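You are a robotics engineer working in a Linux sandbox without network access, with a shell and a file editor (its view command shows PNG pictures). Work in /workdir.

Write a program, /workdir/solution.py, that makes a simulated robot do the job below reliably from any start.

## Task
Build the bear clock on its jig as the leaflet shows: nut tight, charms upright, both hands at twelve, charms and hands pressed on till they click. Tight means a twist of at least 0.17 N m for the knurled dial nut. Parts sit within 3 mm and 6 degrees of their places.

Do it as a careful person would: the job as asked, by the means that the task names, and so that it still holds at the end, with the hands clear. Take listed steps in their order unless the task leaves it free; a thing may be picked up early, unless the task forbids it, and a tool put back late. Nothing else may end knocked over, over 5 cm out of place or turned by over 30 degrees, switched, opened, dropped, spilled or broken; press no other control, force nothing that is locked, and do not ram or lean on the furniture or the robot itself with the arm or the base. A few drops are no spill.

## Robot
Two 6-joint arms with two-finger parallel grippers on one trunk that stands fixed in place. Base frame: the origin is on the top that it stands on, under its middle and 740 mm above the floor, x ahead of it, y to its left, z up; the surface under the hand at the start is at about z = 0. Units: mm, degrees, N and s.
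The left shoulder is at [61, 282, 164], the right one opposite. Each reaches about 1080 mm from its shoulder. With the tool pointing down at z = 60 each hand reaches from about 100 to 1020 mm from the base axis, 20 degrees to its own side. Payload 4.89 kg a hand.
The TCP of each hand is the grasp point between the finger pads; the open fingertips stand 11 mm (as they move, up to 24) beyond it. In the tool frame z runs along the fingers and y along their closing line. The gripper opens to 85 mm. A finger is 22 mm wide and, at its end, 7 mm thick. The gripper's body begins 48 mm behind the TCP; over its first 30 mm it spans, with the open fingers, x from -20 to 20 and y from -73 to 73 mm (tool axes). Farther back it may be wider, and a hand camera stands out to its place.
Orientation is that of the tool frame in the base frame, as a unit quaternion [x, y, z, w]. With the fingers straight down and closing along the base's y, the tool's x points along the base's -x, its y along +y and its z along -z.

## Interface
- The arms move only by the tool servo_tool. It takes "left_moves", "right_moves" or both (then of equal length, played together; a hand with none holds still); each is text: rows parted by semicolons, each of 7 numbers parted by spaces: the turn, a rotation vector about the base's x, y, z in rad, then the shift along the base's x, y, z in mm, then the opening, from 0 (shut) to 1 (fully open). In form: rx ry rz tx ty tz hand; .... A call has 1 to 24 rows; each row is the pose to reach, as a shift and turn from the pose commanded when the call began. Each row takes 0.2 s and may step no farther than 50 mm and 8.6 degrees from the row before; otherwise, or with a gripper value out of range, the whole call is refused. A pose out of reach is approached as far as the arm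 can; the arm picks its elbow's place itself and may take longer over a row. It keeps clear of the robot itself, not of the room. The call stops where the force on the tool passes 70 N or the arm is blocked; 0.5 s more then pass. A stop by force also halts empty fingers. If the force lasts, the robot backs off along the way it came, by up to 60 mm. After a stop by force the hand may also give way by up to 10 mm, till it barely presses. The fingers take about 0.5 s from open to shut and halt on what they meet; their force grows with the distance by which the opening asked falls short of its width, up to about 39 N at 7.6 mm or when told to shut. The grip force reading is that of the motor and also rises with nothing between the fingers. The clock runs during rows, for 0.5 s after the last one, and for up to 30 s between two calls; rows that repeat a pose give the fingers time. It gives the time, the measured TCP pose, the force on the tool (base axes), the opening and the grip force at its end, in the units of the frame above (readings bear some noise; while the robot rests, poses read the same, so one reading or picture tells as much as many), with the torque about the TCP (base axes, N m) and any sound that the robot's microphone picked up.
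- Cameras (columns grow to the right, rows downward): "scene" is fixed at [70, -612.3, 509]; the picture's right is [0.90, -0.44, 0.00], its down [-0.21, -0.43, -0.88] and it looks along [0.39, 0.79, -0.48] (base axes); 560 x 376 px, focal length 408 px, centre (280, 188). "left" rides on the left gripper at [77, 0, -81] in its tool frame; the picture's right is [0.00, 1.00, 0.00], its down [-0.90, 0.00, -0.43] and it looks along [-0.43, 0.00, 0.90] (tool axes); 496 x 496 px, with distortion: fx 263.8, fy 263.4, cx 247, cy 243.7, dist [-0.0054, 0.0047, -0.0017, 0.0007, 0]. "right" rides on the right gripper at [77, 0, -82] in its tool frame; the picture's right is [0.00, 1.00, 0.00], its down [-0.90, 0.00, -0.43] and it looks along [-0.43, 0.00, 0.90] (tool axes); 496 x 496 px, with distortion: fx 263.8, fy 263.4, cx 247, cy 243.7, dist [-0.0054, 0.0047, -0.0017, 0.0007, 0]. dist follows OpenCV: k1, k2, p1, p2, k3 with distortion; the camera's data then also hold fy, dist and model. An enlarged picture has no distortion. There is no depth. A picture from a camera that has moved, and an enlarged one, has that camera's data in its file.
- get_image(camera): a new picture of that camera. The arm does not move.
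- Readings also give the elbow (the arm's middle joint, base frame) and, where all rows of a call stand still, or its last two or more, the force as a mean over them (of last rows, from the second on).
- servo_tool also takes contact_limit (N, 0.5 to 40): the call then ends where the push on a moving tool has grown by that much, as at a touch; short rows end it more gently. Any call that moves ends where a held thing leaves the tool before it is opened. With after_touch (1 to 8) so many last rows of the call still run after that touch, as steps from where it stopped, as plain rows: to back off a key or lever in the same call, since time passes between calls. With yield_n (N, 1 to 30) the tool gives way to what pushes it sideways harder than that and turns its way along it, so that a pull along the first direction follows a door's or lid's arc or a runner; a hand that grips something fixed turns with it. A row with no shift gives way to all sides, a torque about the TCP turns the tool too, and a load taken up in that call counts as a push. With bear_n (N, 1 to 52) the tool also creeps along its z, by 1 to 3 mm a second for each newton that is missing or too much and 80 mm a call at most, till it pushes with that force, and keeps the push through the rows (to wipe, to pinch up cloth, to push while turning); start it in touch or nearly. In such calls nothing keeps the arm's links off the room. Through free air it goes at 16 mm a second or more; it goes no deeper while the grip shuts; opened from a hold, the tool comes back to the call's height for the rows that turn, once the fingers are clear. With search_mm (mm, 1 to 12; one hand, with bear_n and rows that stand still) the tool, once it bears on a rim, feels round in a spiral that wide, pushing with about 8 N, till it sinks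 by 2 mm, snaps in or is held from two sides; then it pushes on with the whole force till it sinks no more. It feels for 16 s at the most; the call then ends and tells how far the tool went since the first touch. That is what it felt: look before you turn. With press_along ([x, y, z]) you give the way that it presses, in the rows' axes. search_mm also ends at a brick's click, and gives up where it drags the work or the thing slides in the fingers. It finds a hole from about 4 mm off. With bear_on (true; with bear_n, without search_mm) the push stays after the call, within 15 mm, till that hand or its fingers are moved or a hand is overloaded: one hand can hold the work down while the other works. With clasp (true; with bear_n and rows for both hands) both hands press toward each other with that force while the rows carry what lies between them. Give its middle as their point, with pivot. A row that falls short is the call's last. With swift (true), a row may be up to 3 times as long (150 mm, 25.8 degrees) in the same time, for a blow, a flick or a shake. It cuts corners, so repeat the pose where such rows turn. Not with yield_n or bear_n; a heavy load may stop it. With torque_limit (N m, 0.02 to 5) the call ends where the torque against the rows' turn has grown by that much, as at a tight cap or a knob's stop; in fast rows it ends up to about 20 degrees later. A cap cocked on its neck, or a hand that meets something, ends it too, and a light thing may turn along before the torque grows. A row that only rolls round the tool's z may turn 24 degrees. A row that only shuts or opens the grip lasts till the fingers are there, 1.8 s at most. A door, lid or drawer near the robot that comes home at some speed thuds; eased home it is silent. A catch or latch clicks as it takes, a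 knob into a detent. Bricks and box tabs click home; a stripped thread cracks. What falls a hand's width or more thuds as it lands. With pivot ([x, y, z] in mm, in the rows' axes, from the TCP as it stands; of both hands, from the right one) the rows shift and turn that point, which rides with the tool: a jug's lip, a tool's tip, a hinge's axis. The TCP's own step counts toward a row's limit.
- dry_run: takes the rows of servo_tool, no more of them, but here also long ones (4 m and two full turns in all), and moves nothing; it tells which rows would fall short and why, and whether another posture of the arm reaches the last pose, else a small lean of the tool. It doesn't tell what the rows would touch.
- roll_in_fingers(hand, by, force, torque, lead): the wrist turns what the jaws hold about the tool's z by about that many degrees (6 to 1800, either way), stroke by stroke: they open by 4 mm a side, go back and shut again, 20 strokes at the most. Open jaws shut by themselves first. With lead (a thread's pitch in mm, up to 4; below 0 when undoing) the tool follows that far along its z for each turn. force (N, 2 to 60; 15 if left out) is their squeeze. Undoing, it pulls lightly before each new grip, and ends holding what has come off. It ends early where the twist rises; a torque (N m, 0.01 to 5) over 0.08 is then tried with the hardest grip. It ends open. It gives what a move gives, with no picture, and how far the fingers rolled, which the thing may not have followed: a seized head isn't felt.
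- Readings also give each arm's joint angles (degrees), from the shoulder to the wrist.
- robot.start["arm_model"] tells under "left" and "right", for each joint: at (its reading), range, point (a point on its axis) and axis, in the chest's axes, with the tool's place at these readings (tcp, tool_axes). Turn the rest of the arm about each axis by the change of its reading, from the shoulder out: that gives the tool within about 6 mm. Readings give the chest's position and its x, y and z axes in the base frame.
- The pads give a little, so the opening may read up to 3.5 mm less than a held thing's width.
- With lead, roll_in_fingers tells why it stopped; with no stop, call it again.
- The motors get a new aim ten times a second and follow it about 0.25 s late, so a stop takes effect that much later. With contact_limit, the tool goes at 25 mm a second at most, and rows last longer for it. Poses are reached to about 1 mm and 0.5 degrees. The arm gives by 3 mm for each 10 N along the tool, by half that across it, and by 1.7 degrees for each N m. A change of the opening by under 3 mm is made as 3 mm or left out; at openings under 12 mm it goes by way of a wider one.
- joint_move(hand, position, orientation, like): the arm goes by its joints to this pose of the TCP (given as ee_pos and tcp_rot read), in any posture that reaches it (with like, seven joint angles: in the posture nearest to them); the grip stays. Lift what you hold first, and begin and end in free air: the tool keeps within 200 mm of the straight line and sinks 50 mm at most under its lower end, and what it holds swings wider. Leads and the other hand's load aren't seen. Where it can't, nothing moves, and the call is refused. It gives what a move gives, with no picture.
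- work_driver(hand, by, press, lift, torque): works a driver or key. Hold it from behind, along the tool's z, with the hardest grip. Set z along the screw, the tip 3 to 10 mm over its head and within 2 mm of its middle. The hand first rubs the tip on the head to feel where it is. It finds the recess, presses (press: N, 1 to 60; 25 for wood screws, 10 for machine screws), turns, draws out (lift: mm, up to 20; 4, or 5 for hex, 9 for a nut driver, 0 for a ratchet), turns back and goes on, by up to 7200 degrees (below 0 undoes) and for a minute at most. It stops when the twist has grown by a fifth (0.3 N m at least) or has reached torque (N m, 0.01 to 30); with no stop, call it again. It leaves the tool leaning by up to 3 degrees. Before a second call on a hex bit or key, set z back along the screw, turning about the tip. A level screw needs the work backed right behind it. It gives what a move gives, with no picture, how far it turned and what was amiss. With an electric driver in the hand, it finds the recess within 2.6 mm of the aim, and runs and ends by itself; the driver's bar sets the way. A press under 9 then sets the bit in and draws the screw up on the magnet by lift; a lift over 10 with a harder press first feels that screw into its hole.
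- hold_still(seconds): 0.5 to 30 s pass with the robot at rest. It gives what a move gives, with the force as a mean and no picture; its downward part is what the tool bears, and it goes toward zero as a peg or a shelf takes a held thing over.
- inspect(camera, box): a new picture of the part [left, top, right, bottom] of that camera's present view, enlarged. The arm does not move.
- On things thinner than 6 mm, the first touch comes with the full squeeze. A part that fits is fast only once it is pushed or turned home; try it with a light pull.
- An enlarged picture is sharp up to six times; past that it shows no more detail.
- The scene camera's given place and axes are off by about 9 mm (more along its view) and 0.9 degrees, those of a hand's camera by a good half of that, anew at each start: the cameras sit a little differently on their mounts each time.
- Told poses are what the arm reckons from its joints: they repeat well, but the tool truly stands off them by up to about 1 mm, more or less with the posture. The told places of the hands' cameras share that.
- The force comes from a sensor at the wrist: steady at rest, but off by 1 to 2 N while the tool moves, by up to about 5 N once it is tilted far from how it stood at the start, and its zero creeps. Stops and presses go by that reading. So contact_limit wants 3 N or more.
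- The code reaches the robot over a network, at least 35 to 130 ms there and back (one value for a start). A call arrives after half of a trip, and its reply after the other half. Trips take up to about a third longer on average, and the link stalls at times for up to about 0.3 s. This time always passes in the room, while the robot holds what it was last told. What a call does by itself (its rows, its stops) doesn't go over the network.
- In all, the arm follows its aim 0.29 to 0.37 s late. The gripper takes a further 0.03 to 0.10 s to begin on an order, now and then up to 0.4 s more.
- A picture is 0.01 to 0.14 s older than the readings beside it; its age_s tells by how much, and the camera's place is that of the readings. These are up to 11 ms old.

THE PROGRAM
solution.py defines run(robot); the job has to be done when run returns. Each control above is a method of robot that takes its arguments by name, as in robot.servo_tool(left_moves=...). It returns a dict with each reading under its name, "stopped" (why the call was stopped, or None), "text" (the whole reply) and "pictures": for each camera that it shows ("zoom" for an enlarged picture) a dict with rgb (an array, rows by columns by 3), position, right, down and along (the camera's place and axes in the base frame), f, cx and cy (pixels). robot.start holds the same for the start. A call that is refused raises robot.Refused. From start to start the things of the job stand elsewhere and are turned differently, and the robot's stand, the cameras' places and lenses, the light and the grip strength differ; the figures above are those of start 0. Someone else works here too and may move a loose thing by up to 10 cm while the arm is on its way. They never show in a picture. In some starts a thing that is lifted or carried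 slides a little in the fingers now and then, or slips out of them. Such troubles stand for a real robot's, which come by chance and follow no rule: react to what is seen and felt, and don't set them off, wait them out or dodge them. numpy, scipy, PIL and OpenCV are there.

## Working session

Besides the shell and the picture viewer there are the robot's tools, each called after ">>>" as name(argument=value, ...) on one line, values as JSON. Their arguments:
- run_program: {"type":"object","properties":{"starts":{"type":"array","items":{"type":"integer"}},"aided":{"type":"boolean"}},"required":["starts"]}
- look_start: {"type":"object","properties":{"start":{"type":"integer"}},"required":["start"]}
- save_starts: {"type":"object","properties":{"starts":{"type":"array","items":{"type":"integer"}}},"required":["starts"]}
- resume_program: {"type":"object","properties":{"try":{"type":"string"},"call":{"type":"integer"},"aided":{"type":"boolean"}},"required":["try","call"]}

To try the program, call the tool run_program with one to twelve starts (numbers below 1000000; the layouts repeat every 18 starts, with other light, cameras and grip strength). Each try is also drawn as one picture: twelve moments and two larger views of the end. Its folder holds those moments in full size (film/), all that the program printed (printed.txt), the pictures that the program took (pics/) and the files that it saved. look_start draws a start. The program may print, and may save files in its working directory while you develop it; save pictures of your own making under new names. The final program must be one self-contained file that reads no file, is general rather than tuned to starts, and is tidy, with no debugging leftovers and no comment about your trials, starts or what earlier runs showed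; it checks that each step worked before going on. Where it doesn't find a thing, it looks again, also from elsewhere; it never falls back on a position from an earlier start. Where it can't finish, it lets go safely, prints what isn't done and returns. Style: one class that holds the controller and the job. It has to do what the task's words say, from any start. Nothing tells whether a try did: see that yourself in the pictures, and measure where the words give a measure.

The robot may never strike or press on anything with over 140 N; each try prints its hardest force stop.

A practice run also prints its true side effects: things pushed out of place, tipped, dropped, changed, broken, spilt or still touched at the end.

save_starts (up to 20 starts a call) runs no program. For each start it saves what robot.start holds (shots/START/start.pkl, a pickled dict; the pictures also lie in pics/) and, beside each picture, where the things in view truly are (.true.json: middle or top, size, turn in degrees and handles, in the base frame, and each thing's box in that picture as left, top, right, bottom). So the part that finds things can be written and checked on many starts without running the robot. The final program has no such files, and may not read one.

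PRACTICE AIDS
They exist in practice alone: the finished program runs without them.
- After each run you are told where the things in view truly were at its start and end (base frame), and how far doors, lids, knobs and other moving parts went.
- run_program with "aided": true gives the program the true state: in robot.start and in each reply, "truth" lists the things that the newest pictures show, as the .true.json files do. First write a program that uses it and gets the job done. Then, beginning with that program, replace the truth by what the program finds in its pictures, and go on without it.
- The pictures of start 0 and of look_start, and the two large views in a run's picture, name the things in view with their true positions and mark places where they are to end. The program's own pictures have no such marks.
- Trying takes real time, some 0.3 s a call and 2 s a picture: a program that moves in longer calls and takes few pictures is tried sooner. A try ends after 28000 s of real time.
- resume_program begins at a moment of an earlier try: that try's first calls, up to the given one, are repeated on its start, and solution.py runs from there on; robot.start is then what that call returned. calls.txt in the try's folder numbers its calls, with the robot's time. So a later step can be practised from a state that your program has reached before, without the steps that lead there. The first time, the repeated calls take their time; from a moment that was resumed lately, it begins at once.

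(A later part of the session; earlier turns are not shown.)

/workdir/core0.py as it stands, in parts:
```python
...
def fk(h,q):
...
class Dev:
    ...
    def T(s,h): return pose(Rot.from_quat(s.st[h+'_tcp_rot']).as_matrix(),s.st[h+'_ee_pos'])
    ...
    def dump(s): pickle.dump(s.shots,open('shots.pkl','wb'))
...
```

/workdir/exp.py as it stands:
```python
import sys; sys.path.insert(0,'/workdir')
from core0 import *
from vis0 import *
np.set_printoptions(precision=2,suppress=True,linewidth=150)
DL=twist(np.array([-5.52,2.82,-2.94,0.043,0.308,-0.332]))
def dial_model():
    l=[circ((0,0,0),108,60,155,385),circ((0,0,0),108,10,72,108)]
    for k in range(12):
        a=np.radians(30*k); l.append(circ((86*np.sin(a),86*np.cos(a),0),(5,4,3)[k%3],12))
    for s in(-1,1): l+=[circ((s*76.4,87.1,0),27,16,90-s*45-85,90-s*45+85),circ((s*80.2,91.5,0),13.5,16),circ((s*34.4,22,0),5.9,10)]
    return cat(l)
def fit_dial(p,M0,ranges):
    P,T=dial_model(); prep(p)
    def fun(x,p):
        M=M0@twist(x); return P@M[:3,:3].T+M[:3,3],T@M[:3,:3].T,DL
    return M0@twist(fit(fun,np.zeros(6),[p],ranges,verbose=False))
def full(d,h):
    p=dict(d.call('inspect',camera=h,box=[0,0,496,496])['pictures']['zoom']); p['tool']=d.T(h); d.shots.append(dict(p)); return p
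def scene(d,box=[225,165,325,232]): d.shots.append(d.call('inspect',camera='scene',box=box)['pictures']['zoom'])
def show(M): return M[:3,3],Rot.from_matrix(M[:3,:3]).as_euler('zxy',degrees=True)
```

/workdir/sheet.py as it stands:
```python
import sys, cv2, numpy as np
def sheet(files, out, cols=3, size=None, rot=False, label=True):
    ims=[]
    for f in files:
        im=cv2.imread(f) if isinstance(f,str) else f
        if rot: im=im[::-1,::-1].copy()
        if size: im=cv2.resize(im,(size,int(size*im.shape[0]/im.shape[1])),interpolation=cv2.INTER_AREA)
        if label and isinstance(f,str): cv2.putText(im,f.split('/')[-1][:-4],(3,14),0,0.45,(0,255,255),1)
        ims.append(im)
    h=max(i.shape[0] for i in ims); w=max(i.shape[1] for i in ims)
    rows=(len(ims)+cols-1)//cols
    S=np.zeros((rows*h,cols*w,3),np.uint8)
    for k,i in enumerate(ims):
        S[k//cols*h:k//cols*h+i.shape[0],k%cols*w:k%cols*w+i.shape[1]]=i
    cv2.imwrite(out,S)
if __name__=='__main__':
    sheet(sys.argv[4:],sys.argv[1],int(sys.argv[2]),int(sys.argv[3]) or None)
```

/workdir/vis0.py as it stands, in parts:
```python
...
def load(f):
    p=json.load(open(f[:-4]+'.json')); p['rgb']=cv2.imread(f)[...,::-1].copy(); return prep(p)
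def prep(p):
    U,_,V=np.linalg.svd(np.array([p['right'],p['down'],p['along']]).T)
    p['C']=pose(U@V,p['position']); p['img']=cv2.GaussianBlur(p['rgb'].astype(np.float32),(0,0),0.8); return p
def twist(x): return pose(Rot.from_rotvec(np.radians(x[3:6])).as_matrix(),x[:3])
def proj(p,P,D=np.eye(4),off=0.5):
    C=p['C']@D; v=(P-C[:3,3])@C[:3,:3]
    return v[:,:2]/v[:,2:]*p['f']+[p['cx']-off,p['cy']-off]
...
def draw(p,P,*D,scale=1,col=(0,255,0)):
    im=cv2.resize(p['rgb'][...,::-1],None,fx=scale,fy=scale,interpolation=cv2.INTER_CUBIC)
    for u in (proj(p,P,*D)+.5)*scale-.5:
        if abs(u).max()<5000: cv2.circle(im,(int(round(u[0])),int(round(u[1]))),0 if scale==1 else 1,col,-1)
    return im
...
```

```bash
cd /workdir; mkdir -p src; cat > src/a_head.py <<'E'
"""Builds the bear clock: movement, dial, nut, twelve charms, hour hand, minute hand.

Lengths are in mm and angles in degrees. A pose is a 4 x 4 matrix in the base frame. In the
frame of every part, y points to twelve o'clock and z out of the face of the clock.
"""
from itertools import product
from types import SimpleNamespace as Record

import cv2
import numpy as np
from scipy.optimize import least_squares
from scipy.spatial.transform import Rotation


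# ---------------------------------------------------------------------------- geometry

def shift(x=0.0, y=0.0, z=0.0):
    pose = np.eye(4)
    pose[:3, 3] = x, y, z
    return pose


def twist(change):
    """The pose for a shift (first three numbers) and a rotation vector (last three)."""
    pose = shift(*change[:3])
    pose[:3, :3] = cv2.Rodrigues(np.radians(np.array(change[3:6], float)))[0]
    return pose


def turn(axis, angle):
    return twist([0, 0, 0, *(angle * (axis == name) for name in "xyz")])


def planar(x, y, z, yaw):
    return shift(x, y, z) @ turn("z", yaw)


def inverse(pose):
    return np.linalg.inv(pose)


def apply(pose, points):
    return np.asarray(points) @ pose[:3, :3].T + pose[:3, 3]


def unit(vectors):
    return vectors / np.maximum(np.linalg.norm(vectors, axis=-1, keepdims=True), 1e-9)


def wrap(angle, period=360):
    return (angle + period / 2) % period - period / 2


def yaw_of(pose):
    return np.degrees(np.arctan2(pose[1, 0] - pose[0, 1], pose[0, 0] + pose[1, 1]))


def tilt_of(pose):
    return np.degrees(np.arccos(np.clip(pose[2, 2], -1, 1)))


def rotation_between(start, end):
    """The rotation vector (rad, base axes) that turns one pose into the other."""
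    return Rotation.from_matrix(end[:3, :3] @ start[:3, :3].T).as_rotvec()


def apart(a, b):
    """Distance and angle between two poses."""
    return np.linalg.norm(a[:3, 3] - b[:3, 3]), np.degrees(np.linalg.norm(rotation_between(a, b)))


def between(start, end, share):
    pose = twist([0, 0, 0, *np.degrees(rotation_between(start, end)) * share]) @ start
    pose[:3, 3] = start[:3, 3] + (end[:3, 3] - start[:3, 3]) * share
    return pose


def solid(pose, half_x, half_y, low, high, rounding=0.0):
    """An obstacle: a box whose upright edges may be rounded, as far as to a cylinder."""
    return Record(into=inverse(pose @ shift(z=(low + high) / 2)), rounding=rounding,
                  half=np.array([half_x - rounding, half_y - rounding, (high - low) / 2]))


def column(pose, radius, low, high):
    return solid(pose, radius, radius, low, high, radius)


def distance_to(body, points):
    """Signed distance of points from a solid."""
    x, y, z = np.moveaxis(np.abs(apply(body.into, points)) - body.half, -1, 0)
    side = np.hypot(np.maximum(x, 0), np.maximum(y, 0)) + np.minimum(np.maximum(x, y), 0) - body.rounding
    return np.hypot(np.maximum(side, 0), np.maximum(z, 0)) + np.minimum(np.maximum(side, z), 0)


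# ---------------------------------------------------------------------------- the robot's build

SIDE = {"left": 1, "right": -1}
OTHER = {"left": "right", "right": "left"}
SHOULDER = {hand: np.array([60.0, 420.0 * side, 164.0]) for hand, side in SIDE.items()}
UPPER_ARM, FOREARM, SIDE_STEP, WRIST, TOOL = 425.0, 392.0, 134.0, 100.0, 242.0
JOINT_LOW = np.array([-165, -90, 10, -60, 25, -170])
JOINT_HIGH = np.array([165, 108, 161, 265, 155, 170])
PARKED = np.array([90.0, -25, 60, 95, 90, 0])
DOWN = np.diag([-1.0, 1, -1, 1])
FULL_OPENING = 85.0
PICTURE = 496


def fingertip(opening):
    """How far the fingertips stand beyond the TCP."""
    return np.interp(opening, [15, 30, 45, 60, 85], [24, 23.5, 21.7, 18.8, 11])


def joints_for(hand, poses):
    """The six joint angles for each tool pose, elbow up; NaN where there are none."""
    poses = np.reshape(poses, (-1, 4, 4))
    side, x, z = SIDE[hand], poses[:, :3, 0], poses[:, :3, 2]
    wrist = poses[:, :3, 3] - TOOL * z - SHOULDER[hand]
    with np.errstate(invalid="ignore", divide="ignore"):
        heading = np.arctan2(wrist[:, 1], wrist[:, 0]) + side * np.arcsin(SIDE_STEP / np.hypot(*wrist[:, :2].T))
        ahead = np.stack([np.cos(heading), np.sin(heading), 0 * heading], 1)
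        across = np.cross([0, 0, 1], ahead)
        link = unit(np.cross(z, across))
        out, up = ((wrist - WRIST * link) * ahead).sum(1), (wrist - WRIST * link)[:, 2]
        elbow = np.arccos((out ** 2 + up ** 2 - UPPER_ARM ** 2 - FOREARM ** 2) / (2 * UPPER_ARM * FOREARM))
        lift = np.arctan2(out, up) - np.arctan2(FOREARM * np.sin(elbow), UPPER_ARM + FOREARM * np.cos(elbow))
        joints = np.degrees(np.stack([
            -side * wrap(heading, 2 * np.pi), lift, elbow,
            lift + elbow + np.pi / 2 - np.arctan2((link * ahead).sum(1), link[:, 2]),
            np.pi / 2 + side * np.arcsin((z * across).sum(1)),
            side * np.arctan2((np.cross(link, x) * z).sum(1), -(link * x).sum(1))], 1))
    return joints


def arm_at(hand, joints):
    """The tool poses for rows of joint angles, and spheres that cover the arm's links."""
    q, side = np.radians(np.reshape(joints, (-1, 6))).T[:, :, None], SIDE[hand]
    ahead = np.hstack([np.cos(q[0]), -side * np.sin(q[0]), 0 * q[0]])
    across = np.cross([0, 0, 1], ahead)
    upper, fore, link = (np.sin(a) * ahead + np.cos(a) * np.array([0, 0, 1])
                         for a in (q[1], q[1] + q[2], q[1] + q[2] + np.pi / 2 - q[3]))
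    z = np.sin(q[4]) * np.cross(across, link) - side * np.cos(q[4]) * across
    x = -np.cos(q[5]) * link + side * np.sin(q[5]) * np.cross(z, link)
    axes = np.stack([-side * across, upper, fore, link, z], 1)
    tools = np.tile(np.eye(4), (len(z), 1, 1))
    tools[:, :3, :3] = np.stack([x, np.cross(z, x), z], 2)
    tools[:, :3, 3] = SHOULDER[hand] + np.array([SIDE_STEP, UPPER_ARM, FOREARM, WRIST, TOOL]) @ axes
    return tools, SHOULDER[hand] + LINKS[:, :5] @ axes


# Spheres on the links: steps sideways, along the upper arm, the forearm, the wrist link and the
# tool; then the radius, and the number of the link.
LINKS = np.array(
    [[side, 0, 0, 0, 0, 63, 0] for side in (0, 40, 80, 120, 155)]
    + [[138, along, 0, 0, 0, 54, 0] for along in range(60, 400, 45)]
    + [[side, UPPER_ARM, 0, 0, 0, 62, 1] for side in (10, 55, 100, 145)]
    + [[7, UPPER_ARM, along, 0, 0, 46, 1] for along in range(70, 380, 40)]
    + [[side, UPPER_ARM, FOREARM, 0, 0, 46, 2] for side in (-10, 30, 70, 110)]
    + [[SIDE_STEP, UPPER_ARM, FOREARM, along, 0, 46, 2] for along in (-10, 30, 70)]
    + [[SIDE_STEP, UPPER_ARM, FOREARM, WRIST, along, 45, 3] for along in (-15, 20, 55, 90, 120, 145)], float)


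def gripper_spheres(opening):
    """Spheres (x, y, z, radius in the tool frame) that cover the gripper and its camera."""
    pad, tip = opening / 2, fingertip(opening)
    finger = [(x, pad + y, tip, 0) for x in (-11, -5.5, 0, 5.5, 11) for y in (0, 7.5)]
    finger += [(x, pad + 3.7, tip - z, 4.2) for x in (-7.3, 0, 7.3) for z in (5, 11, 17)]
    finger += [(x, pad + 7, tip - z, 7.5) for x in (-4.5, 4.5) for z in (25, 35)]
    linkage = ((pad + 15, tip - 50), (pad / 2 + 37, tip / 2 - 58), (52 + pad / 5, -78), (pad / 2 + 10, -52), (24, -75))
    finger += [(x, y, z, 15) for x in (-7, 7) for y, z in linkage]
    camera = [(84, -9, -96, 27), (84, 9, -96, 27), (52, 0, -118, 24)]
    return np.vstack([finger, np.array(finger) * [1, -1, 1, 1], camera])


def robot_solids():
    """The parts of the robot that stand still: the two pedestals and the camera mast."""
    bodies = [column(np.eye(4), 48, 0, 85), solid(shift(-10), 92, 42, 75, 125, 25),
              column(shift(-8, 0, 105) @ turn("y", -10), 42, 0, 1100)]
    for x, y, _ in SHOULDER.values():
        bodies += [column(shift(x, y), 77, 0, 30), column(shift(x, y), 66, 0, 105)]
    return bodies
E
cat > t_kin.py <<'E'
exec(open('src/a_head.py').read())
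import core0,time
rng=np.random.default_rng(0)
for h in SIDE:
    q=rng.uniform(JOINT_LOW,JOINT_HIGH,(500,6)); T,S=arm_at(h,q)
    print(max(abs(T[i]-core0.fk(h,q[i])).max() for i in range(500)), np.mean(np.abs(joints_for(h,T)-q).max(1)<1e-6))
    print(arm_at(h,PARKED)[0][0].round(2), joints_for(h,arm_at(h,PARKED)[0]))
print(len(LINKS),len(gripper_spheres(40)))
E
python3 t_kin.py
python3 - <<'E'
import pickle,numpy as np,glob,cv2,json
import sys; sys.path.insert(0,'/workdir')
from vis0 import *
from sheet import sheet
ims=[]
for s in (1,3,4,5,9,13,14,15,7,8,11,12):
    p=load(glob.glob(f'/workdir/shots/{s}/pics/*scene.png')[0])
    P=np.array([[-8-np.tan(np.radians(10))*t,0,105+t] for t in range(0,1000,20)]+[[x,0,105] for x in range(-100,85,10)])
    ims.append(draw(p,P))
sheet(ims,'/workdir/tmp/a.png',4,480)
E
```

```text
2.2737367544323206e-13 0.544
[[-0.0000e+00  1.0000e+00 -0.0000e+00 -7.4000e+01]
 [ 5.0000e-01  0.0000e+00 -8.7000e-01  1.1519e+02]
 [-8.7000e-01 -0.0000e+00 -5.0000e-01  8.3589e+02]
 [ 0.0000e+00  0.0000e+00  0.0000e+00  1.0000e+00]] [[ 9.00000000e+01 -2.50000000e+01  6.00000000e+01  9.50000000e+01
   9.00000000e+01 -1.27222187e-14]]
3.410605131648481e-13 0.552
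[[-0.0000e+00 -1.0000e+00 -0.0000e+00 -7.4000e+01]
 [-5.0000e-01  0.0000e+00  8.7000e-01 -1.1519e+02]
 [-8.7000e-01  0.0000e+00 -5.0000e-01  8.3589e+02]
 [ 0.0000e+00  0.0000e+00  0.0000e+00  1.0000e+00]] [[ 9.00000000e+01 -2.50000000e+01  6.00000000e+01  9.50000000e+01
   9.00000000e+01 -1.27222187e-14]]
38 69
```

View /workdir/tmp/a.png

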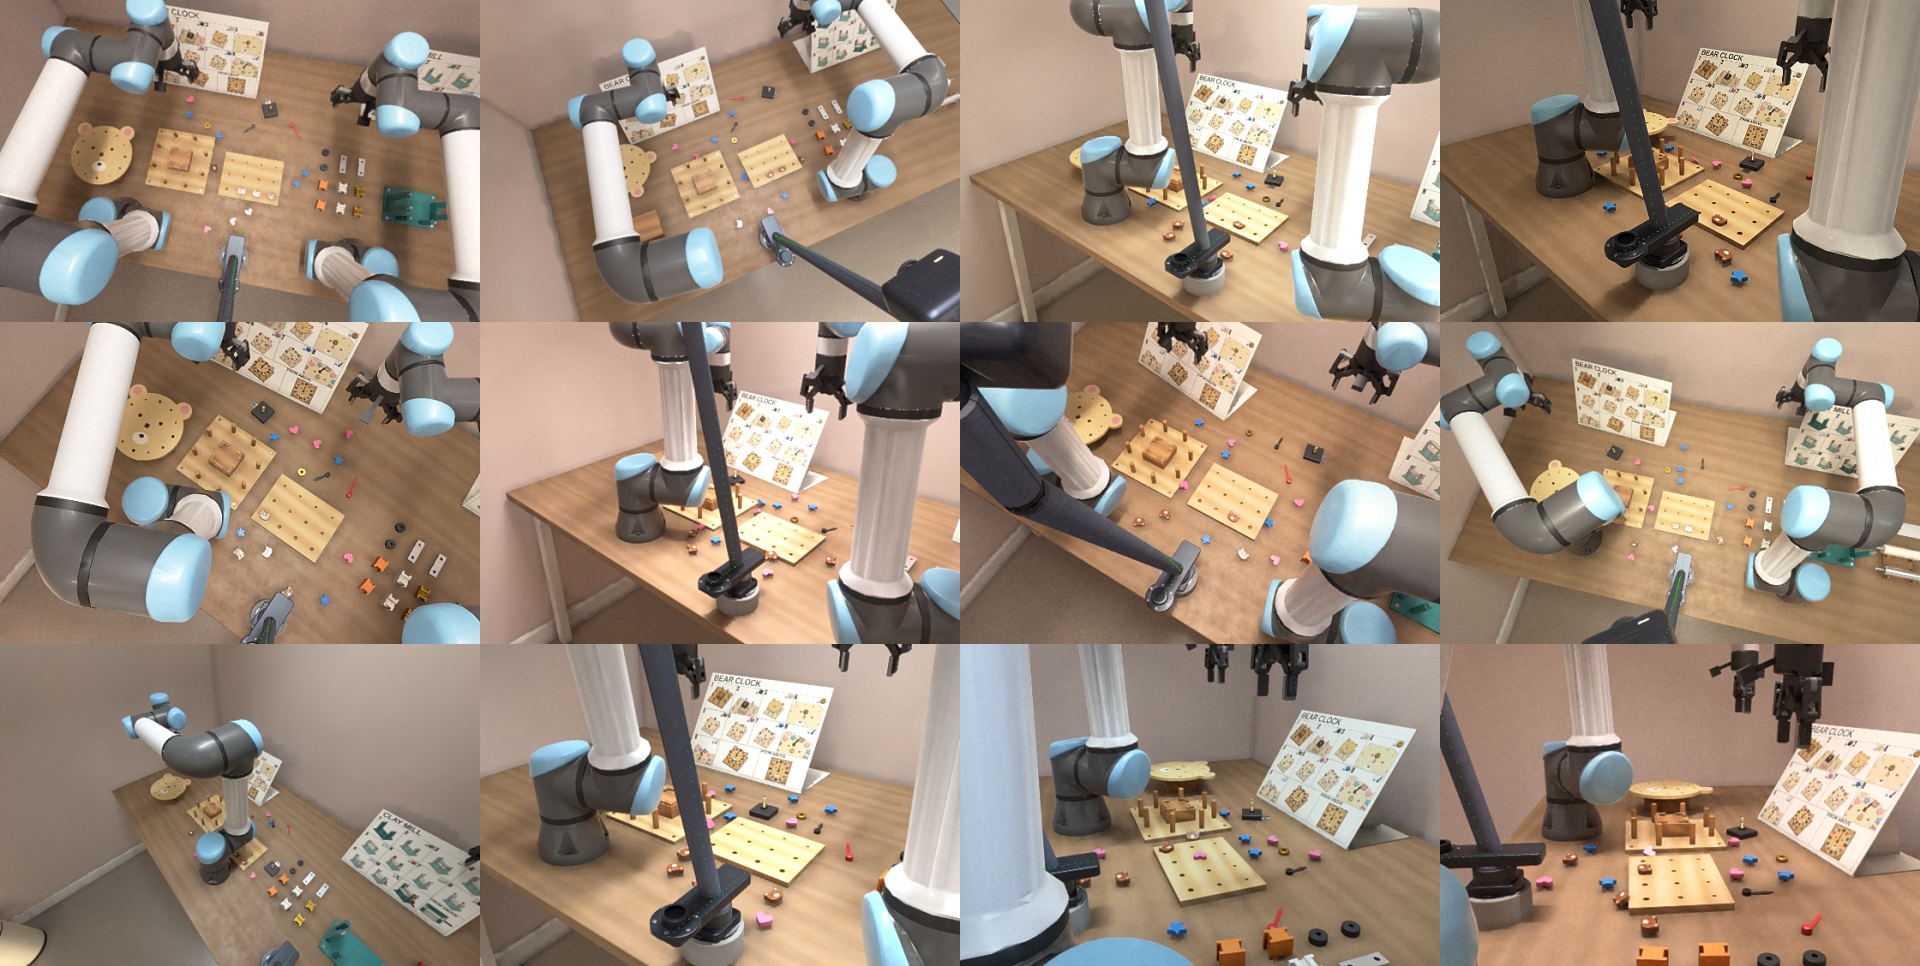

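```bash
cd /workdir; python3 - <<'E'
from vis0 import *
from sheet import sheet
ims=[]
for s in (3,14,15):
    p=load(glob.glob(f'/workdir/shots/{s}/pics/*scene.png')[0]); print(p['position'])
    im=cv2.resize(p['rgb'][...,::-1],None,fx=1.2,fy=1.2)
    for z in range(500,1300,100):
        u=proj(p,np.array([[-8-np.tan(np.radians(10))*(z-105),0,z]]))[0]*1.2
        if abs(u).max()<2000: cv2.putText(im,str(z),(int(u[0]),int(u[1])),0,.4,(0,255,0)); cv2.circle(im,(int(u[0]),int(u[1])),2,(0,255,0))
    ims.append(im)
sheet(ims,'tmp/a.png',3,660)
E
```

```text
[3.7, 216.6, 1247.2]
[-208.4, -171.7, 1003.0]
[-45.5, -6.6, 1214.5]
```

View /workdir/tmp/a.png

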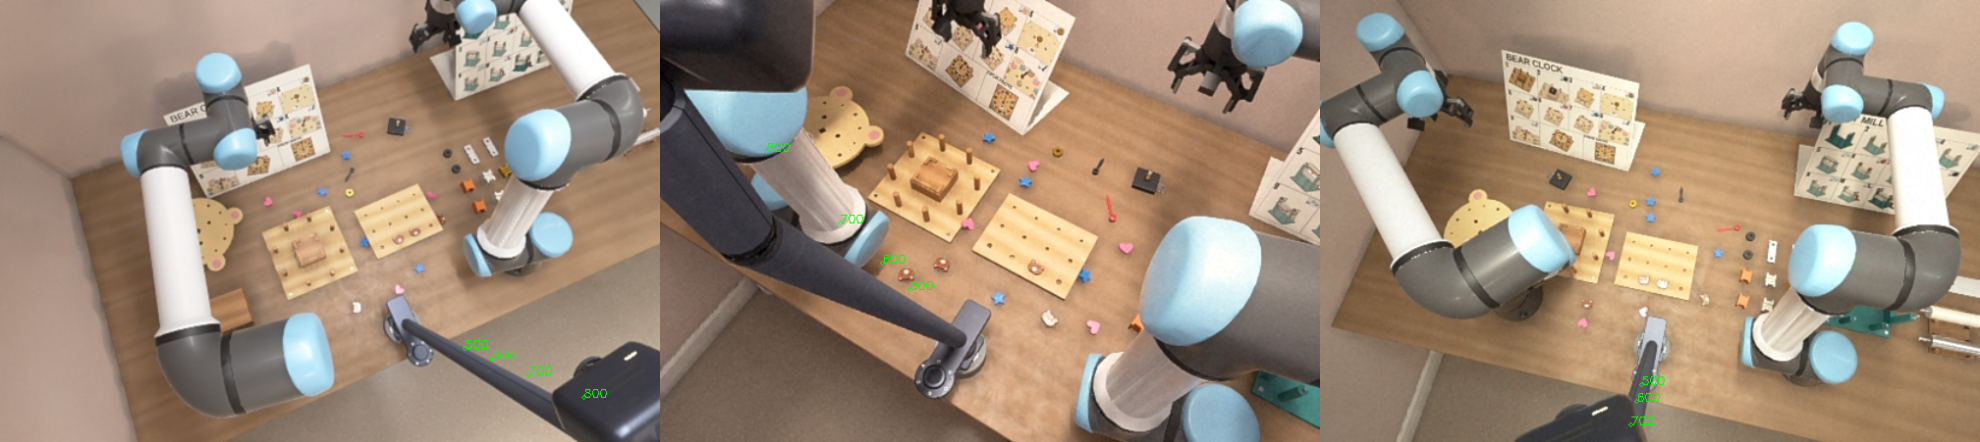

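```bash
cd /workdir; python3 - <<'E'
s=open('src/a_head.py').read()
s=s.replace("PARKED = np.array([90.0, -25, 60, 95, 90, 0])","PARKED = np.array([90.0, -22, 57, 35, 90, 0])")
i=s.index('def robot_solids')
s=s[:i]+'''WRIST_ON = np.searchsorted(LINKS[:, 6], 2)
PEDESTALS = [column(shift(x, y), radius, 0, top) for x, y, _ in SHOULDER.values() for radius, top in ((77, 30), (66, 105))]
MAST = [column(np.eye(4), 48, 0, 85), solid(shift(-10), 94, 40, 75, 125, 20),
        column(shift(-8, 0, 105) @ turn("y", -13), 38, 0, 750), solid(shift(-180), 100, 90, 740, 1000)]
'''
open('src/a_head.py','w').write(s)
E
cat > src/d_motion.py <<'E'


class ClockBuilder:
    """Controls the two arms and builds the clock."""

    def __init__(self, robot):
        self.robot = robot
        self.state = robot.start
        self.heard = ""
        self.random = np.random.default_rng(0)
        self.opening = {hand: FULL_OPENING for hand in SIDE}
        self.load = {hand: np.zeros((0, 4)) for hand in SIDE}
        self.mount, self.lens, self.mount_error, self.white = {}, {}, {}, {}
        for hand in SIDE:
            shown = robot.start["pictures"][hand]
            self.mount[hand] = inverse(self.tool(hand)) @ camera_pose(shown)
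            self.lens[hand] = shown["f"], np.array([shown["cx"], shown["cy"]])
            self.mount_error[hand] = np.eye(4)
        self.room = {"table": [solid(np.eye(4), 3000, 3000, -100, 0)], "mast": MAST,
                     "unexplored": [solid(np.eye(4), 3000, 3000, 0, 130), solid(shift(1500), 1000, 3000, 0, 240)],
                     "walls": self.walls(800, -800, 800)}
        self.jig = self.rack = self.dial = None
        self.parts = []
        self.sightings = []
        self.done = []

    # ------------------------------------------------------------------------ readings

    def command(self, name, **arguments):
        reply = getattr(self.robot, name)(**arguments)
        if "left_ee_pos" in reply:
            self.state = reply
        self.heard += str(reply.get("heard") or "") + " "
        return reply

    def tool(self, hand):
        pose = shift(*self.state[hand + "_ee_pos"])
        pose[:3, :3] = Rotation.from_quat(self.state[hand + "_tcp_rot"]).as_matrix()
        return pose

    def joints(self, hand):
        read = np.delete(np.array(self.state[hand + "_joint angles"], float), 2)
        solved = joints_for(hand, self.tool(hand))[0]
        return solved if np.abs(solved - read).max() < 5 else read

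    def width(self, hand):
        return self.state[hand + "_gripper_width"]

    # ------------------------------------------------------------------------ keeping clear

    @staticmethod
    def walls(ahead, right, left):
        """Solids that fence the arms in."""
        return [solid(shift(ahead + 500), 500, 3000, 0, 2000), solid(shift(y=right - 500), 3000, 500, 0, 2000),
                solid(shift(y=left + 500), 3000, 500, 0, 2000)]

    def obstacles(self, ignore=()):
        """The solids of the room and of the parts, except those named or given in ignore."""
        bodies = [body for name, group in self.room.items() if name not in [i for i in ignore if isinstance(i, str)]
                  for body in group]
        return bodies + [body for part in self.parts if not any(part is i for i in ignore) for body in part_solids(part)]

    def spheres(self, hand, joints, opening, load):
        tools, links = arm_at(hand, joints)
        local = np.vstack([gripper_spheres(opening), load])
        carried = local[:, :3] @ tools[:, :3, :3].transpose(0, 2, 1) + tools[:, None, :3, 3]
        return np.concatenate([links, carried], 1), np.r_[LINKS[:, 5], local[:, 3]]

    def clearance(self, hand, joints, bodies, opening=None, load=None, other=PARKED):
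        """For each row of joint angles, how far the arm stays from the bodies, itself and the other arm."""
        joints = np.reshape(joints, (-1, 6))
        result = np.full(len(joints), -np.inf)
        out = (UPPER_ARM * np.sin(np.radians(joints[:, 1])) + FOREARM * np.sin(np.radians(joints[:, 1:3].sum(1)))
               + WRIST * np.cos(np.radians(joints[:, 1:3].sum(1) - joints[:, 3])))
        valid = ((joints >= JOINT_LOW) & (joints <= JOINT_HIGH)).all(1) & (out > 60)
        if not valid.any():
            return result
        centres, radii = self.spheres(hand, joints[valid], self.width(hand) if opening is None else opening,
                                      self.load[hand] if load is None else load)
        gaps = [(distance_to(body, centres[:, WRIST_ON:]) - radii[WRIST_ON:]).min(1) for body in PEDESTALS]
        for body in bodies:
            near = distance_to(body, centres[:, len(LINKS) - 1]) < (np.inf if body.half[2] > 20 or len(self.load[hand]) > 30 else 260)
            gaps.append(np.full(len(centres), np.inf))
            gaps[-1][near] = (distance_to(body, centres[near]) - radii).min(1, initial=np.inf)
        link = np.r_[LINKS[:, 6], np.full(len(radii) - len(LINKS), 4)]
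        inner, outer = link <= 1, (link >= 2) & (radii > 7)
        pairs = np.linalg.norm(centres[:, inner, None] - centres[:, None, outer], axis=3) - radii[inner, None] - radii[outer]
        gaps.append(pairs[:, link[outer] - link[inner, None] >= 2].min(1))
        others, other_radii = self.spheres(OTHER[hand], other, self.width(OTHER[hand]), self.load[OTHER[hand]])
        mine, theirs = radii > 7, other_radii > 7
        pairs = np.linalg.norm(centres[:, mine, None] - others[0, theirs], axis=3)
        gaps.append((pairs - radii[mine, None] - other_radii[theirs]).min((1, 2)))
        result[valid] = np.min(gaps, 0)
        return result

    def route(self, hand, goal, ignore=()):
        """Postures from the present one to the goal, with clear joint-space lines between them."""
        start, bodies, other = self.joints(hand), self.obstacles(ignore), self.joints(OTHER[hand])
        ends = self.clearance(hand, [start, goal], bodies, other=other)
        known = {}

        def clear(a, b):
            key = a.tobytes() + b.tobytes()
            if key not in known:
                postures = np.linspace(a, b, 2 * steps_between(hand, a, b, 36, 8) + 1)
                need = np.full(len(postures), 12.0)
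                for end, gap in zip((start, goal), ends):
                    need = np.minimum(need, gap - 1 + np.abs(postures - end).max(1) / 2)
                known[key] = (self.clearance(hand, postures, bodies, other=other) >= need).all()
            return known[key]

        def displaced(posture, offset):
            return joints_for(hand, shift(*offset) @ arm_at(hand, posture)[0][0])[0]

        def detours():
            yield []
            for height in (30, 60, 100, 160, 240):
                over_start, over_goal = displaced(start, (0, 0, height)), displaced(goal, (0, 0, height))
                yield from ([over_goal], [over_start], [over_start, over_goal])
            for attempt in range(400):
                shares = self.random.uniform([0, 0.2, 0.75], [0.25, 0.8, 1])[self.random.random(3) < 0.7]
                yield [displaced(start + (goal - start) * share, self.random.normal([0, 0, 50], 40 + attempt / 3))
                       for share in shares]

        for stops in detours():
            path = [start, *stops, goal]
            if (self.clearance(hand, stops, bodies, other=other) > 0).all() and all(map(clear, path, path[1:])):
                return path
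        return None

    # ------------------------------------------------------------------------ moving

    def follow(self, hand, poses, **options):
        """Sends tool poses as rows. Returns why the arm stopped early, or None."""
        for first in range(0, len(poses), 24):
            now = self.tool(hand)
            rows = [[*rotation_between(now, pose), *(pose - now)[:3, 3], self.opening[hand] / FULL_OPENING]
                    for pose in poses[first:first + 24]]
            text = ";".join(" ".join("%.5f" % number for number in row) for row in rows)
            reply = self.command("servo_tool", **{hand + "_moves": text}, **options)
            if reply["stopped"]:
                return reply["stopped"]
            if apart(self.tool(hand), poses[first:first + 24][-1])[0] > 15:
                return "fell short"
        return None

    def slide(self, hand, goal, step=30.0, rest=0, **options):
        """Moves the tool along a straight line."""
        now = self.tool(hand)
        distance, angle = apart(now, goal)
        count = int(max(distance / step, angle / 6)) + 1
        poses = [between(now, goal, (row + 1) / count) for row in range(count)]
        return self.follow(hand, poses + [goal] * rest, **options)

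    def settle(self, hand, goal, tolerance=0.35):
        """Corrects the tool's pose till it is at the goal."""
        for _ in range(4):
            distance, angle = apart(self.tool(hand), goal)
            if distance < tolerance and angle < 0.4:
                break
            self.slide(hand, goal, rest=1)

    def set_opening(self, hand, opening):
        self.opening[hand] = min(opening, FULL_OPENING)
        self.follow(hand, [self.tool(hand)] * 2)

    def move_joints(self, hand, goal, ignore=(), pace=1.0):
        """Takes a clear way to a posture and tells whether the arm got there."""
        path = self.route(hand, goal, ignore)
        if path is None:
            self.note("no route", hand, goal)  #dev
            return False
        poses = []
        for a, b in zip(path, path[1:]):
            leg = list(arm_at(hand, np.linspace(a, b, steps_between(hand, a, b, 44 * pace, 7.6 * pace) + 1)[1:])[0])
            poses += leg + leg[-1:]
        stopped = self.follow(hand, poses)
        distance, angle = apart(self.tool(hand), poses[-1])
        if stopped or distance > 4 or angle > 2: self.note("MOVE FAILED", hand, stopped, distance, angle, self.state["text"][-400:])  #dev
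        return not stopped and distance < 4 and angle < 2

    def park(self, hand):
        if np.abs(self.joints(hand) - PARKED).max() > 3 and not self.move_joints(hand, PARKED):
            self.retreat(hand)
            if not self.move_joints(hand, PARKED):
                raise RuntimeError("the %s arm finds no way out of the work area" % hand)

    def travel(self, hand, goal, ignore=(), pace=1.0):
        """Takes the tool to a pose, with the other arm parked, and tells whether it got there."""
        self.park(OTHER[hand])
        return self.move_joints(hand, joints_for(hand, goal)[0], ignore, pace)

    def retreat(self, hand, distance=60.0, ignore=()):
        """Backs the tool off, straight up or along its own axis, whichever keeps it clearer."""
        now, bodies = self.tool(hand), self.obstacles(ignore)
        goals = [shift(z=distance) @ now, now @ shift(z=-distance), shift(z=distance / 2) @ now, now @ shift(z=-distance / 2)]
        gaps = self.clearance(hand, joints_for(hand, goals), bodies)
        self.slide(hand, goals[np.argmax(np.minimum(gaps, 5))], step=20)

    # ------------------------------------------------------------------------ looking

    def photograph(self, hand, target=None, span=None):
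        """A picture from the hand's camera, enlarged to a span (mm) round the target."""
        box = [0, 0, PICTURE, PICTURE]
        if target is not None:
            focal, centre = self.lens[hand]
            seen = apply(inverse(self.tool(hand) @ self.mount[hand] @ self.mount_error[hand]), target)
            half = int(np.clip(span / 2 / seen[2] * focal, 42, PICTURE / 2))
            left, top = np.clip(seen[:2] / seen[2] * focal + centre, half, PICTURE - half).astype(int) - half
            box = [int(left), int(top), int(left + 2 * half), int(top + 2 * half)]
        shown = self.command("inspect", camera=hand, box=box)["pictures"]["zoom"]
        picture = Record(hand=hand, rgb=np.asarray(shown["rgb"]), told=camera_pose(shown), focal=shown["f"],
                         centre=np.array([shown["cx"], shown["cy"]]) - 0.5, tool=self.tool(hand), opening=self.width(hand))
        picture.camera = picture.told @ self.mount_error[hand]
        self.keep(picture, target)  #dev
        return picture

    def viewpoints(self, hand, target, distance, span, slant, unlike=()):
        """Clear tool poses that see the target, the best first.

        The line of sight is wanted at the slant from the vertical, and away from the lines of
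        the pictures in unlike.
        """
        mount = self.mount[hand] @ self.mount_error[hand]
        above_fingers = min(18.0, np.degrees(span / 2 / distance))
        sight = (mount @ turn("x", above_fingers))[:3, 2]
        level = np.degrees(np.arctan2(-sight[0], sight[2]))
        poses, costs = [], []
        for yaw, lean, stretch in product(range(-180, 180, 20), (-45, -32, -20, -8, 8, 20, 32, 45), (1.0, 1.3, 1.7)):
            pose = turn("z", yaw) @ turn("y", level - lean) @ DOWN
            line = pose[:3, :3] @ sight
            poses.append(shift(*(target - distance * stretch * line - pose[:3, :3] @ mount[:3, 3])) @ pose)
            angles = [np.degrees(np.arccos(min(1, line @ unit(target - other.camera[:3, 3])))) for other in unlike]
            costs.append(abs(abs(lean) - slant) / 15 + 5 * (stretch - 1) + max(0, 35 - min(angles, default=35)) / 5)
        joints = joints_for(hand, poses)
        effort = np.abs(joints - self.joints(hand)).max(1) / 100 + np.abs(joints[:, 5]) / 200
        bodies = self.obstacles()
        tall = [body for name, group in self.room.items() if name != "unexplored" for body in group] + PEDESTALS
        for index in np.argsort(costs + effort)[:np.isfinite(effort).sum()]:
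            if self.clearance(hand, joints[index], bodies)[0] < 12:
                continue
            ray = np.linspace(apply(poses[index], mount[:3, 3]), target + [0, 0, 15], 30)[:-2]
            links = np.vstack([arm_at(hand, joints[index])[1][0, :WRIST_ON], arm_at(OTHER[hand], PARKED)[1][0, :WRIST_ON]])
            if (np.linalg.norm(ray[:, None] - links, axis=2).min() > 75
                    and all(distance_to(body, ray).min() > 5 for body in tall)):
                yield poses[index]

    def look(self, hand, target, distance, span, slant=25, unlike=()):
        """Moves the hand to see the target and returns a picture, or None where it cannot."""
        target = np.array(target, float)
        for _, pose in zip(range(3), self.viewpoints(hand, target, distance, span, slant, unlike)):
            if self.travel(hand, pose):
                return self.photograph(hand, target, span)
        return None
E
cat >> src/a_head.py <<'E'


def steps_between(hand, a, b, distance, angle):
    """Into how many steps a joint-space line is cut for none to pass the distance or the angle."""
    tools = arm_at(hand, np.linspace(a, b, 13))[0]
    shifts = np.linalg.norm(np.diff(tools[:, :3, 3], axis=0), axis=1)
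    turns = np.degrees(Rotation.from_matrix(tools[1:, :3, :3] @ tools[:-1, :3, :3].transpose(0, 2, 1)).magnitude())
    return int(max(12 * shifts.max() / distance, 12 * turns.max() / angle, np.abs(a - b).max() / angle / 1.5)) + 1
E
cat > src/c_vision.py <<'E'


def camera_pose(shown):
    left, _, right = np.linalg.svd(np.array([shown["right"], shown["down"], shown["along"]], float).T)
    pose = shift(*shown["position"])
    pose[:3, :3] = left @ right
    return pose


def part_solids(part):
    return []
E
cat > dev.py <<'E'


# ---- development harness
import pickle as _pk, time as _tm, traceback as _tb, os as _os
np.set_printoptions(precision=2, suppress=True, linewidth=170)
class _Rec:
    def __init__(s, r):
        s.r = r; s.start = r.start; s.Refused = r.Refused; s.calls = []; s.n = FIRST_CALL; s.truth = r.start.get('truth')
    def __getattr__(s, name):
        def f(**k):
            s.n += 1
            try: rep = getattr(s.r, name)(**k)
            except s.Refused as e:
                s.calls.append((name, k, ('refused', str(e)))); raise
            lite = {a: b for a, b in rep.items() if a != 'pictures'}
            lite['pictures'] = {c: {a: (cv2.imencode('.png', np.asarray(b))[1] if a == 'rgb' else b) for a, b in p.items()} for c, p in (rep.get('pictures') or {}).items()}
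            s.calls.append((name, k, lite)); return rep
        return f
def _note(self, *a):
    with open('log.txt', 'a') as f: print('%4d %6.1f' % (self.robot.n, self.state['clock']), *[round(float(x), 2) if isinstance(x, (float, np.floating)) else x for x in a], file=f)
def _keep(self, p, target):
    p.call = self.robot.n; p.target = target; p.tag = getattr(self, 'tag', '')
    _PICS.append({k: v for k, v in vars(p).items() if k != 'rgb'})
def _snap(self, name):
    d = {k: v for k, v in vars(self).items() if k not in ('robot', 'state')}
    _pk.dump(d, open('state_%d.pkl' % self.robot.n, 'wb')); self.note('=====', name)
_PICS = []
FIRST_CALL = 0
ClockBuilder.note = _note; ClockBuilder.keep = _keep; ClockBuilder.snap = _snap
def _dump(r):
    st = {a: b for a, b in r.start.items()}
    _pk.dump(dict(start=st, calls=r.calls, pics=_PICS, first=FIRST_CALL), open('rec.pkl', 'wb'))
def _show(T): return '(%.1f %.1f %.1f yaw %.1f tilt %.1f)' % (*T[:3, 3], yaw_of(T), tilt_of(T))
def run(robot):
    r = _Rec(robot); t = _tm.process_time()
    try: experiment(r)
    except Exception:
        print(_tb.format_exc()[-900:])
    finally:
        _dump(r); print('cpu %.0f s' % (_tm.process_time() - t))
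E
cat > build.py <<'E'
"""build.py [experiment.py] -> dev solution.py ; build.py final -> clean solution.py"""
import sys,glob,re
def source(): return ''.join(open(f).read() for f in sorted(glob.glob('/workdir/src/*.py')))
if __name__=='__main__':
    s=source()
    if sys.argv[1]=='final': s=''.join(l for l in s.splitlines(True) if not l.rstrip().endswith('#dev'))
    else: s+=open('/workdir/dev.py').read()+'\n'+open(sys.argv[1]).read()
    open('/workdir/solution.py','w').write(s); compile(s,'solution.py','exec'); print(len(s.splitlines()),'lines')
E
cat > lib.py <<'E'
"offline access: from lib import * gives the program's names and loaders"
import sys,pickle,glob,json,time,os
sys.path.insert(0,'/workdir')
import build
exec(compile(build.source()+open('/workdir/dev.py').read(),'/workdir/tmp/all.py','exec'))
open('/workdir/tmp/all.py','w').write(build.source()+open('/workdir/dev.py').read())
from sheet import sheet
show=_show
def rec(run): return pickle.load(open(f'/workdir/runs/{run}/rec.pkl','rb'))
def pics(run,R=None):
    R=R or rec(run); out=[]
    for p in R['pics']:
        p=Record(**p); p.rgb=cv2.imdecode(R['calls'][p.call-1-R['first']][2]['pictures']['zoom']['rgb'],1); out.append(p)
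    return out
def bgr(p): return p.rgb[...,::-1].copy()
class Fake:
    class Refused(Exception): pass
    def __init__(s,start): s.start=start; s.n=0
def offline(start):
    b=ClockBuilder(Fake(start)); b.note=lambda *a:print(*a); return b
def truth(s):
    T={}
    for f in glob.glob(f'/workdir/shots/{s%18}/pics/*.true.json'):
        for t in json.load(open(f))['things']: T[(t['name'],tuple(t['centre']))]=t
    return list(T.values())
E
cat > t_mot.py <<'E'
from lib import *
for s in range(18):
    b=offline(pickle.load(open(f'shots/{s}/start.pkl','rb')))
    t=time.time(); out=[]
    for h in SIDE:
        r=b.route(h,PARKED); out.append(None if r is None else len(r))
    t1=time.time(); v=next(b.viewpoints('left',np.array([330.,400,0]),520,620,10)); r=b.route('left',joints_for('left',v)[0])
    print(s,out,round(t1-t,2),round(time.time()-t1,2),show(v),r and len(r))
print(b.clearance('left',PARKED,b.obstacles()))
E
python3 t_mot.py
```

```text
Traceback (most recent call last):
  File "/workdir/t_mot.py", line 7, in <module>
    t1=time.time(); v=next(b.viewpoints('left',np.array([330.,400,0]),520,620,10)); r=b.route('left',joints_for('left',v)[0])
                      ~~~~^^^^^^^^^^^^^^^^^^^^^^^^^^^^^^^^^^^^^^^^^^^^^^^^^^^^^^^^
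StopIteration
```

```bash
cd /workdir; python3 - <<'E'
s=open('src/d_motion.py').read()
s=s.replace('''"unexplored": [solid(np.eye(4), 3000, 3000, 0, 130), solid(shift(1500), 1000, 3000, 0, 240)],''','''"unexplored": [solid(shift(1000 + start), 1000, 3000, 0, top) for start, top in ((-200, 85), (300, 160), (560, 275))],''')
open('src/d_motion.py','w').write(s)
E
python3 t_mot.py
```

```text
0 [2, 2] 0.04 0.02 (334.5 401.6 434.1 yaw 20.0 tilt 179.5) 2
1 [2, 2] 0.04 0.03 (334.2 401.7 433.8 yaw 20.0 tilt 179.5) 2
2 [2, 2] 0.05 0.02 (447.6 440.9 415.3 yaw 20.0 tilt 164.6) 2
3 [2, 2] 0.04 0.02 (446.8 442.3 415.4 yaw 20.0 tilt 164.5) 2
4 [2, 2] 0.04 0.02 (335.2 401.8 433.3 yaw 20.0 tilt 179.6) 2
5 [2, 2] 0.04 0.02 (454.7 401.0 415.2 yaw 0.0 tilt 164.6) 2
6 [2, 2] 0.04 0.03 (336.0 398.8 433.8 yaw 0.0 tilt 179.5) 2
7 [2, 2] 0.05 0.03 (334.8 400.1 433.7 yaw 0.0 tilt 179.5) 2
8 [2, 2] 0.03 0.02 (335.2 401.8 433.7 yaw 20.0 tilt 179.5) 2
9 [2, 2] 0.03 0.02 (333.8 401.6 433.3 yaw 20.0 tilt 179.5) 2
10 [2, 2] 0.03 0.03 (446.5 442.0 415.5 yaw 20.0 tilt 164.5) 2
11 [2, 2] 0.03 0.03 (453.4 399.5 415.3 yaw 0.0 tilt 164.5) 2
12 [2, 2] 0.04 0.02 (335.4 402.2 433.7 yaw 20.0 tilt 179.4) 2
13 [3, 2] 0.07 0.02 (334.1 402.1 433.5 yaw 20.0 tilt 179.5) 2
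14 [2, 2] 0.03 0.02 (334.7 401.1 433.7 yaw 20.0 tilt 179.4) 2
15 [2, 2] 0.04 0.02 (335.4 398.6 433.8 yaw 0.0 tilt 179.5) 2
16 [2, 2] 0.03 0.02 (335.1 400.0 433.8 yaw 20.0 tilt 179.5) 2
17 [2, 2] 0.03 0.02 (335.7 401.1 433.9 yaw 20.0 tilt 179.4) 2
[16.]
```

```bash
cd /workdir; cat > e_survey.py <<'E'
def experiment(r):
    b=ClockBuilder(r)
    dial=[t for t in r.truth if t['name']=='bear dial'][0]['centre']
    jy=dial[1]-280
    b.tag='first'
    b.look('left',[330,b.tool('left')[1,3]-100,0],520,760,10)
    b.room['walls']=b.walls(800,-800,max(800,jy+640))
    b.tag='survey'
    todo=[np.array([x,jy+y,0.]) for x,y in((180,220),(480,220),(480,-80),(480,-380),(180,-380),(180,-80))]
    for t in todo:
        p=b.look('left',t,520,560,15); b.note('survey',t,p and _show(p.tool),b.joints('left'))
    for h,t in(('left',[280,jy,12]),('right',[280,jy-(270 if jy>250 else 0),12])):
        b.tag='cal'; ps=[]
        for i in range(5):
            p=b.look(h,t,300,300,(32,20)[i%2],ps); b.note('cal',h,p and _show(p.tool),b.joints(h))
            if p: ps.append(p)
    b.park('right')
E
python3 build.py e_survey.py
```

```text
509 lines
```

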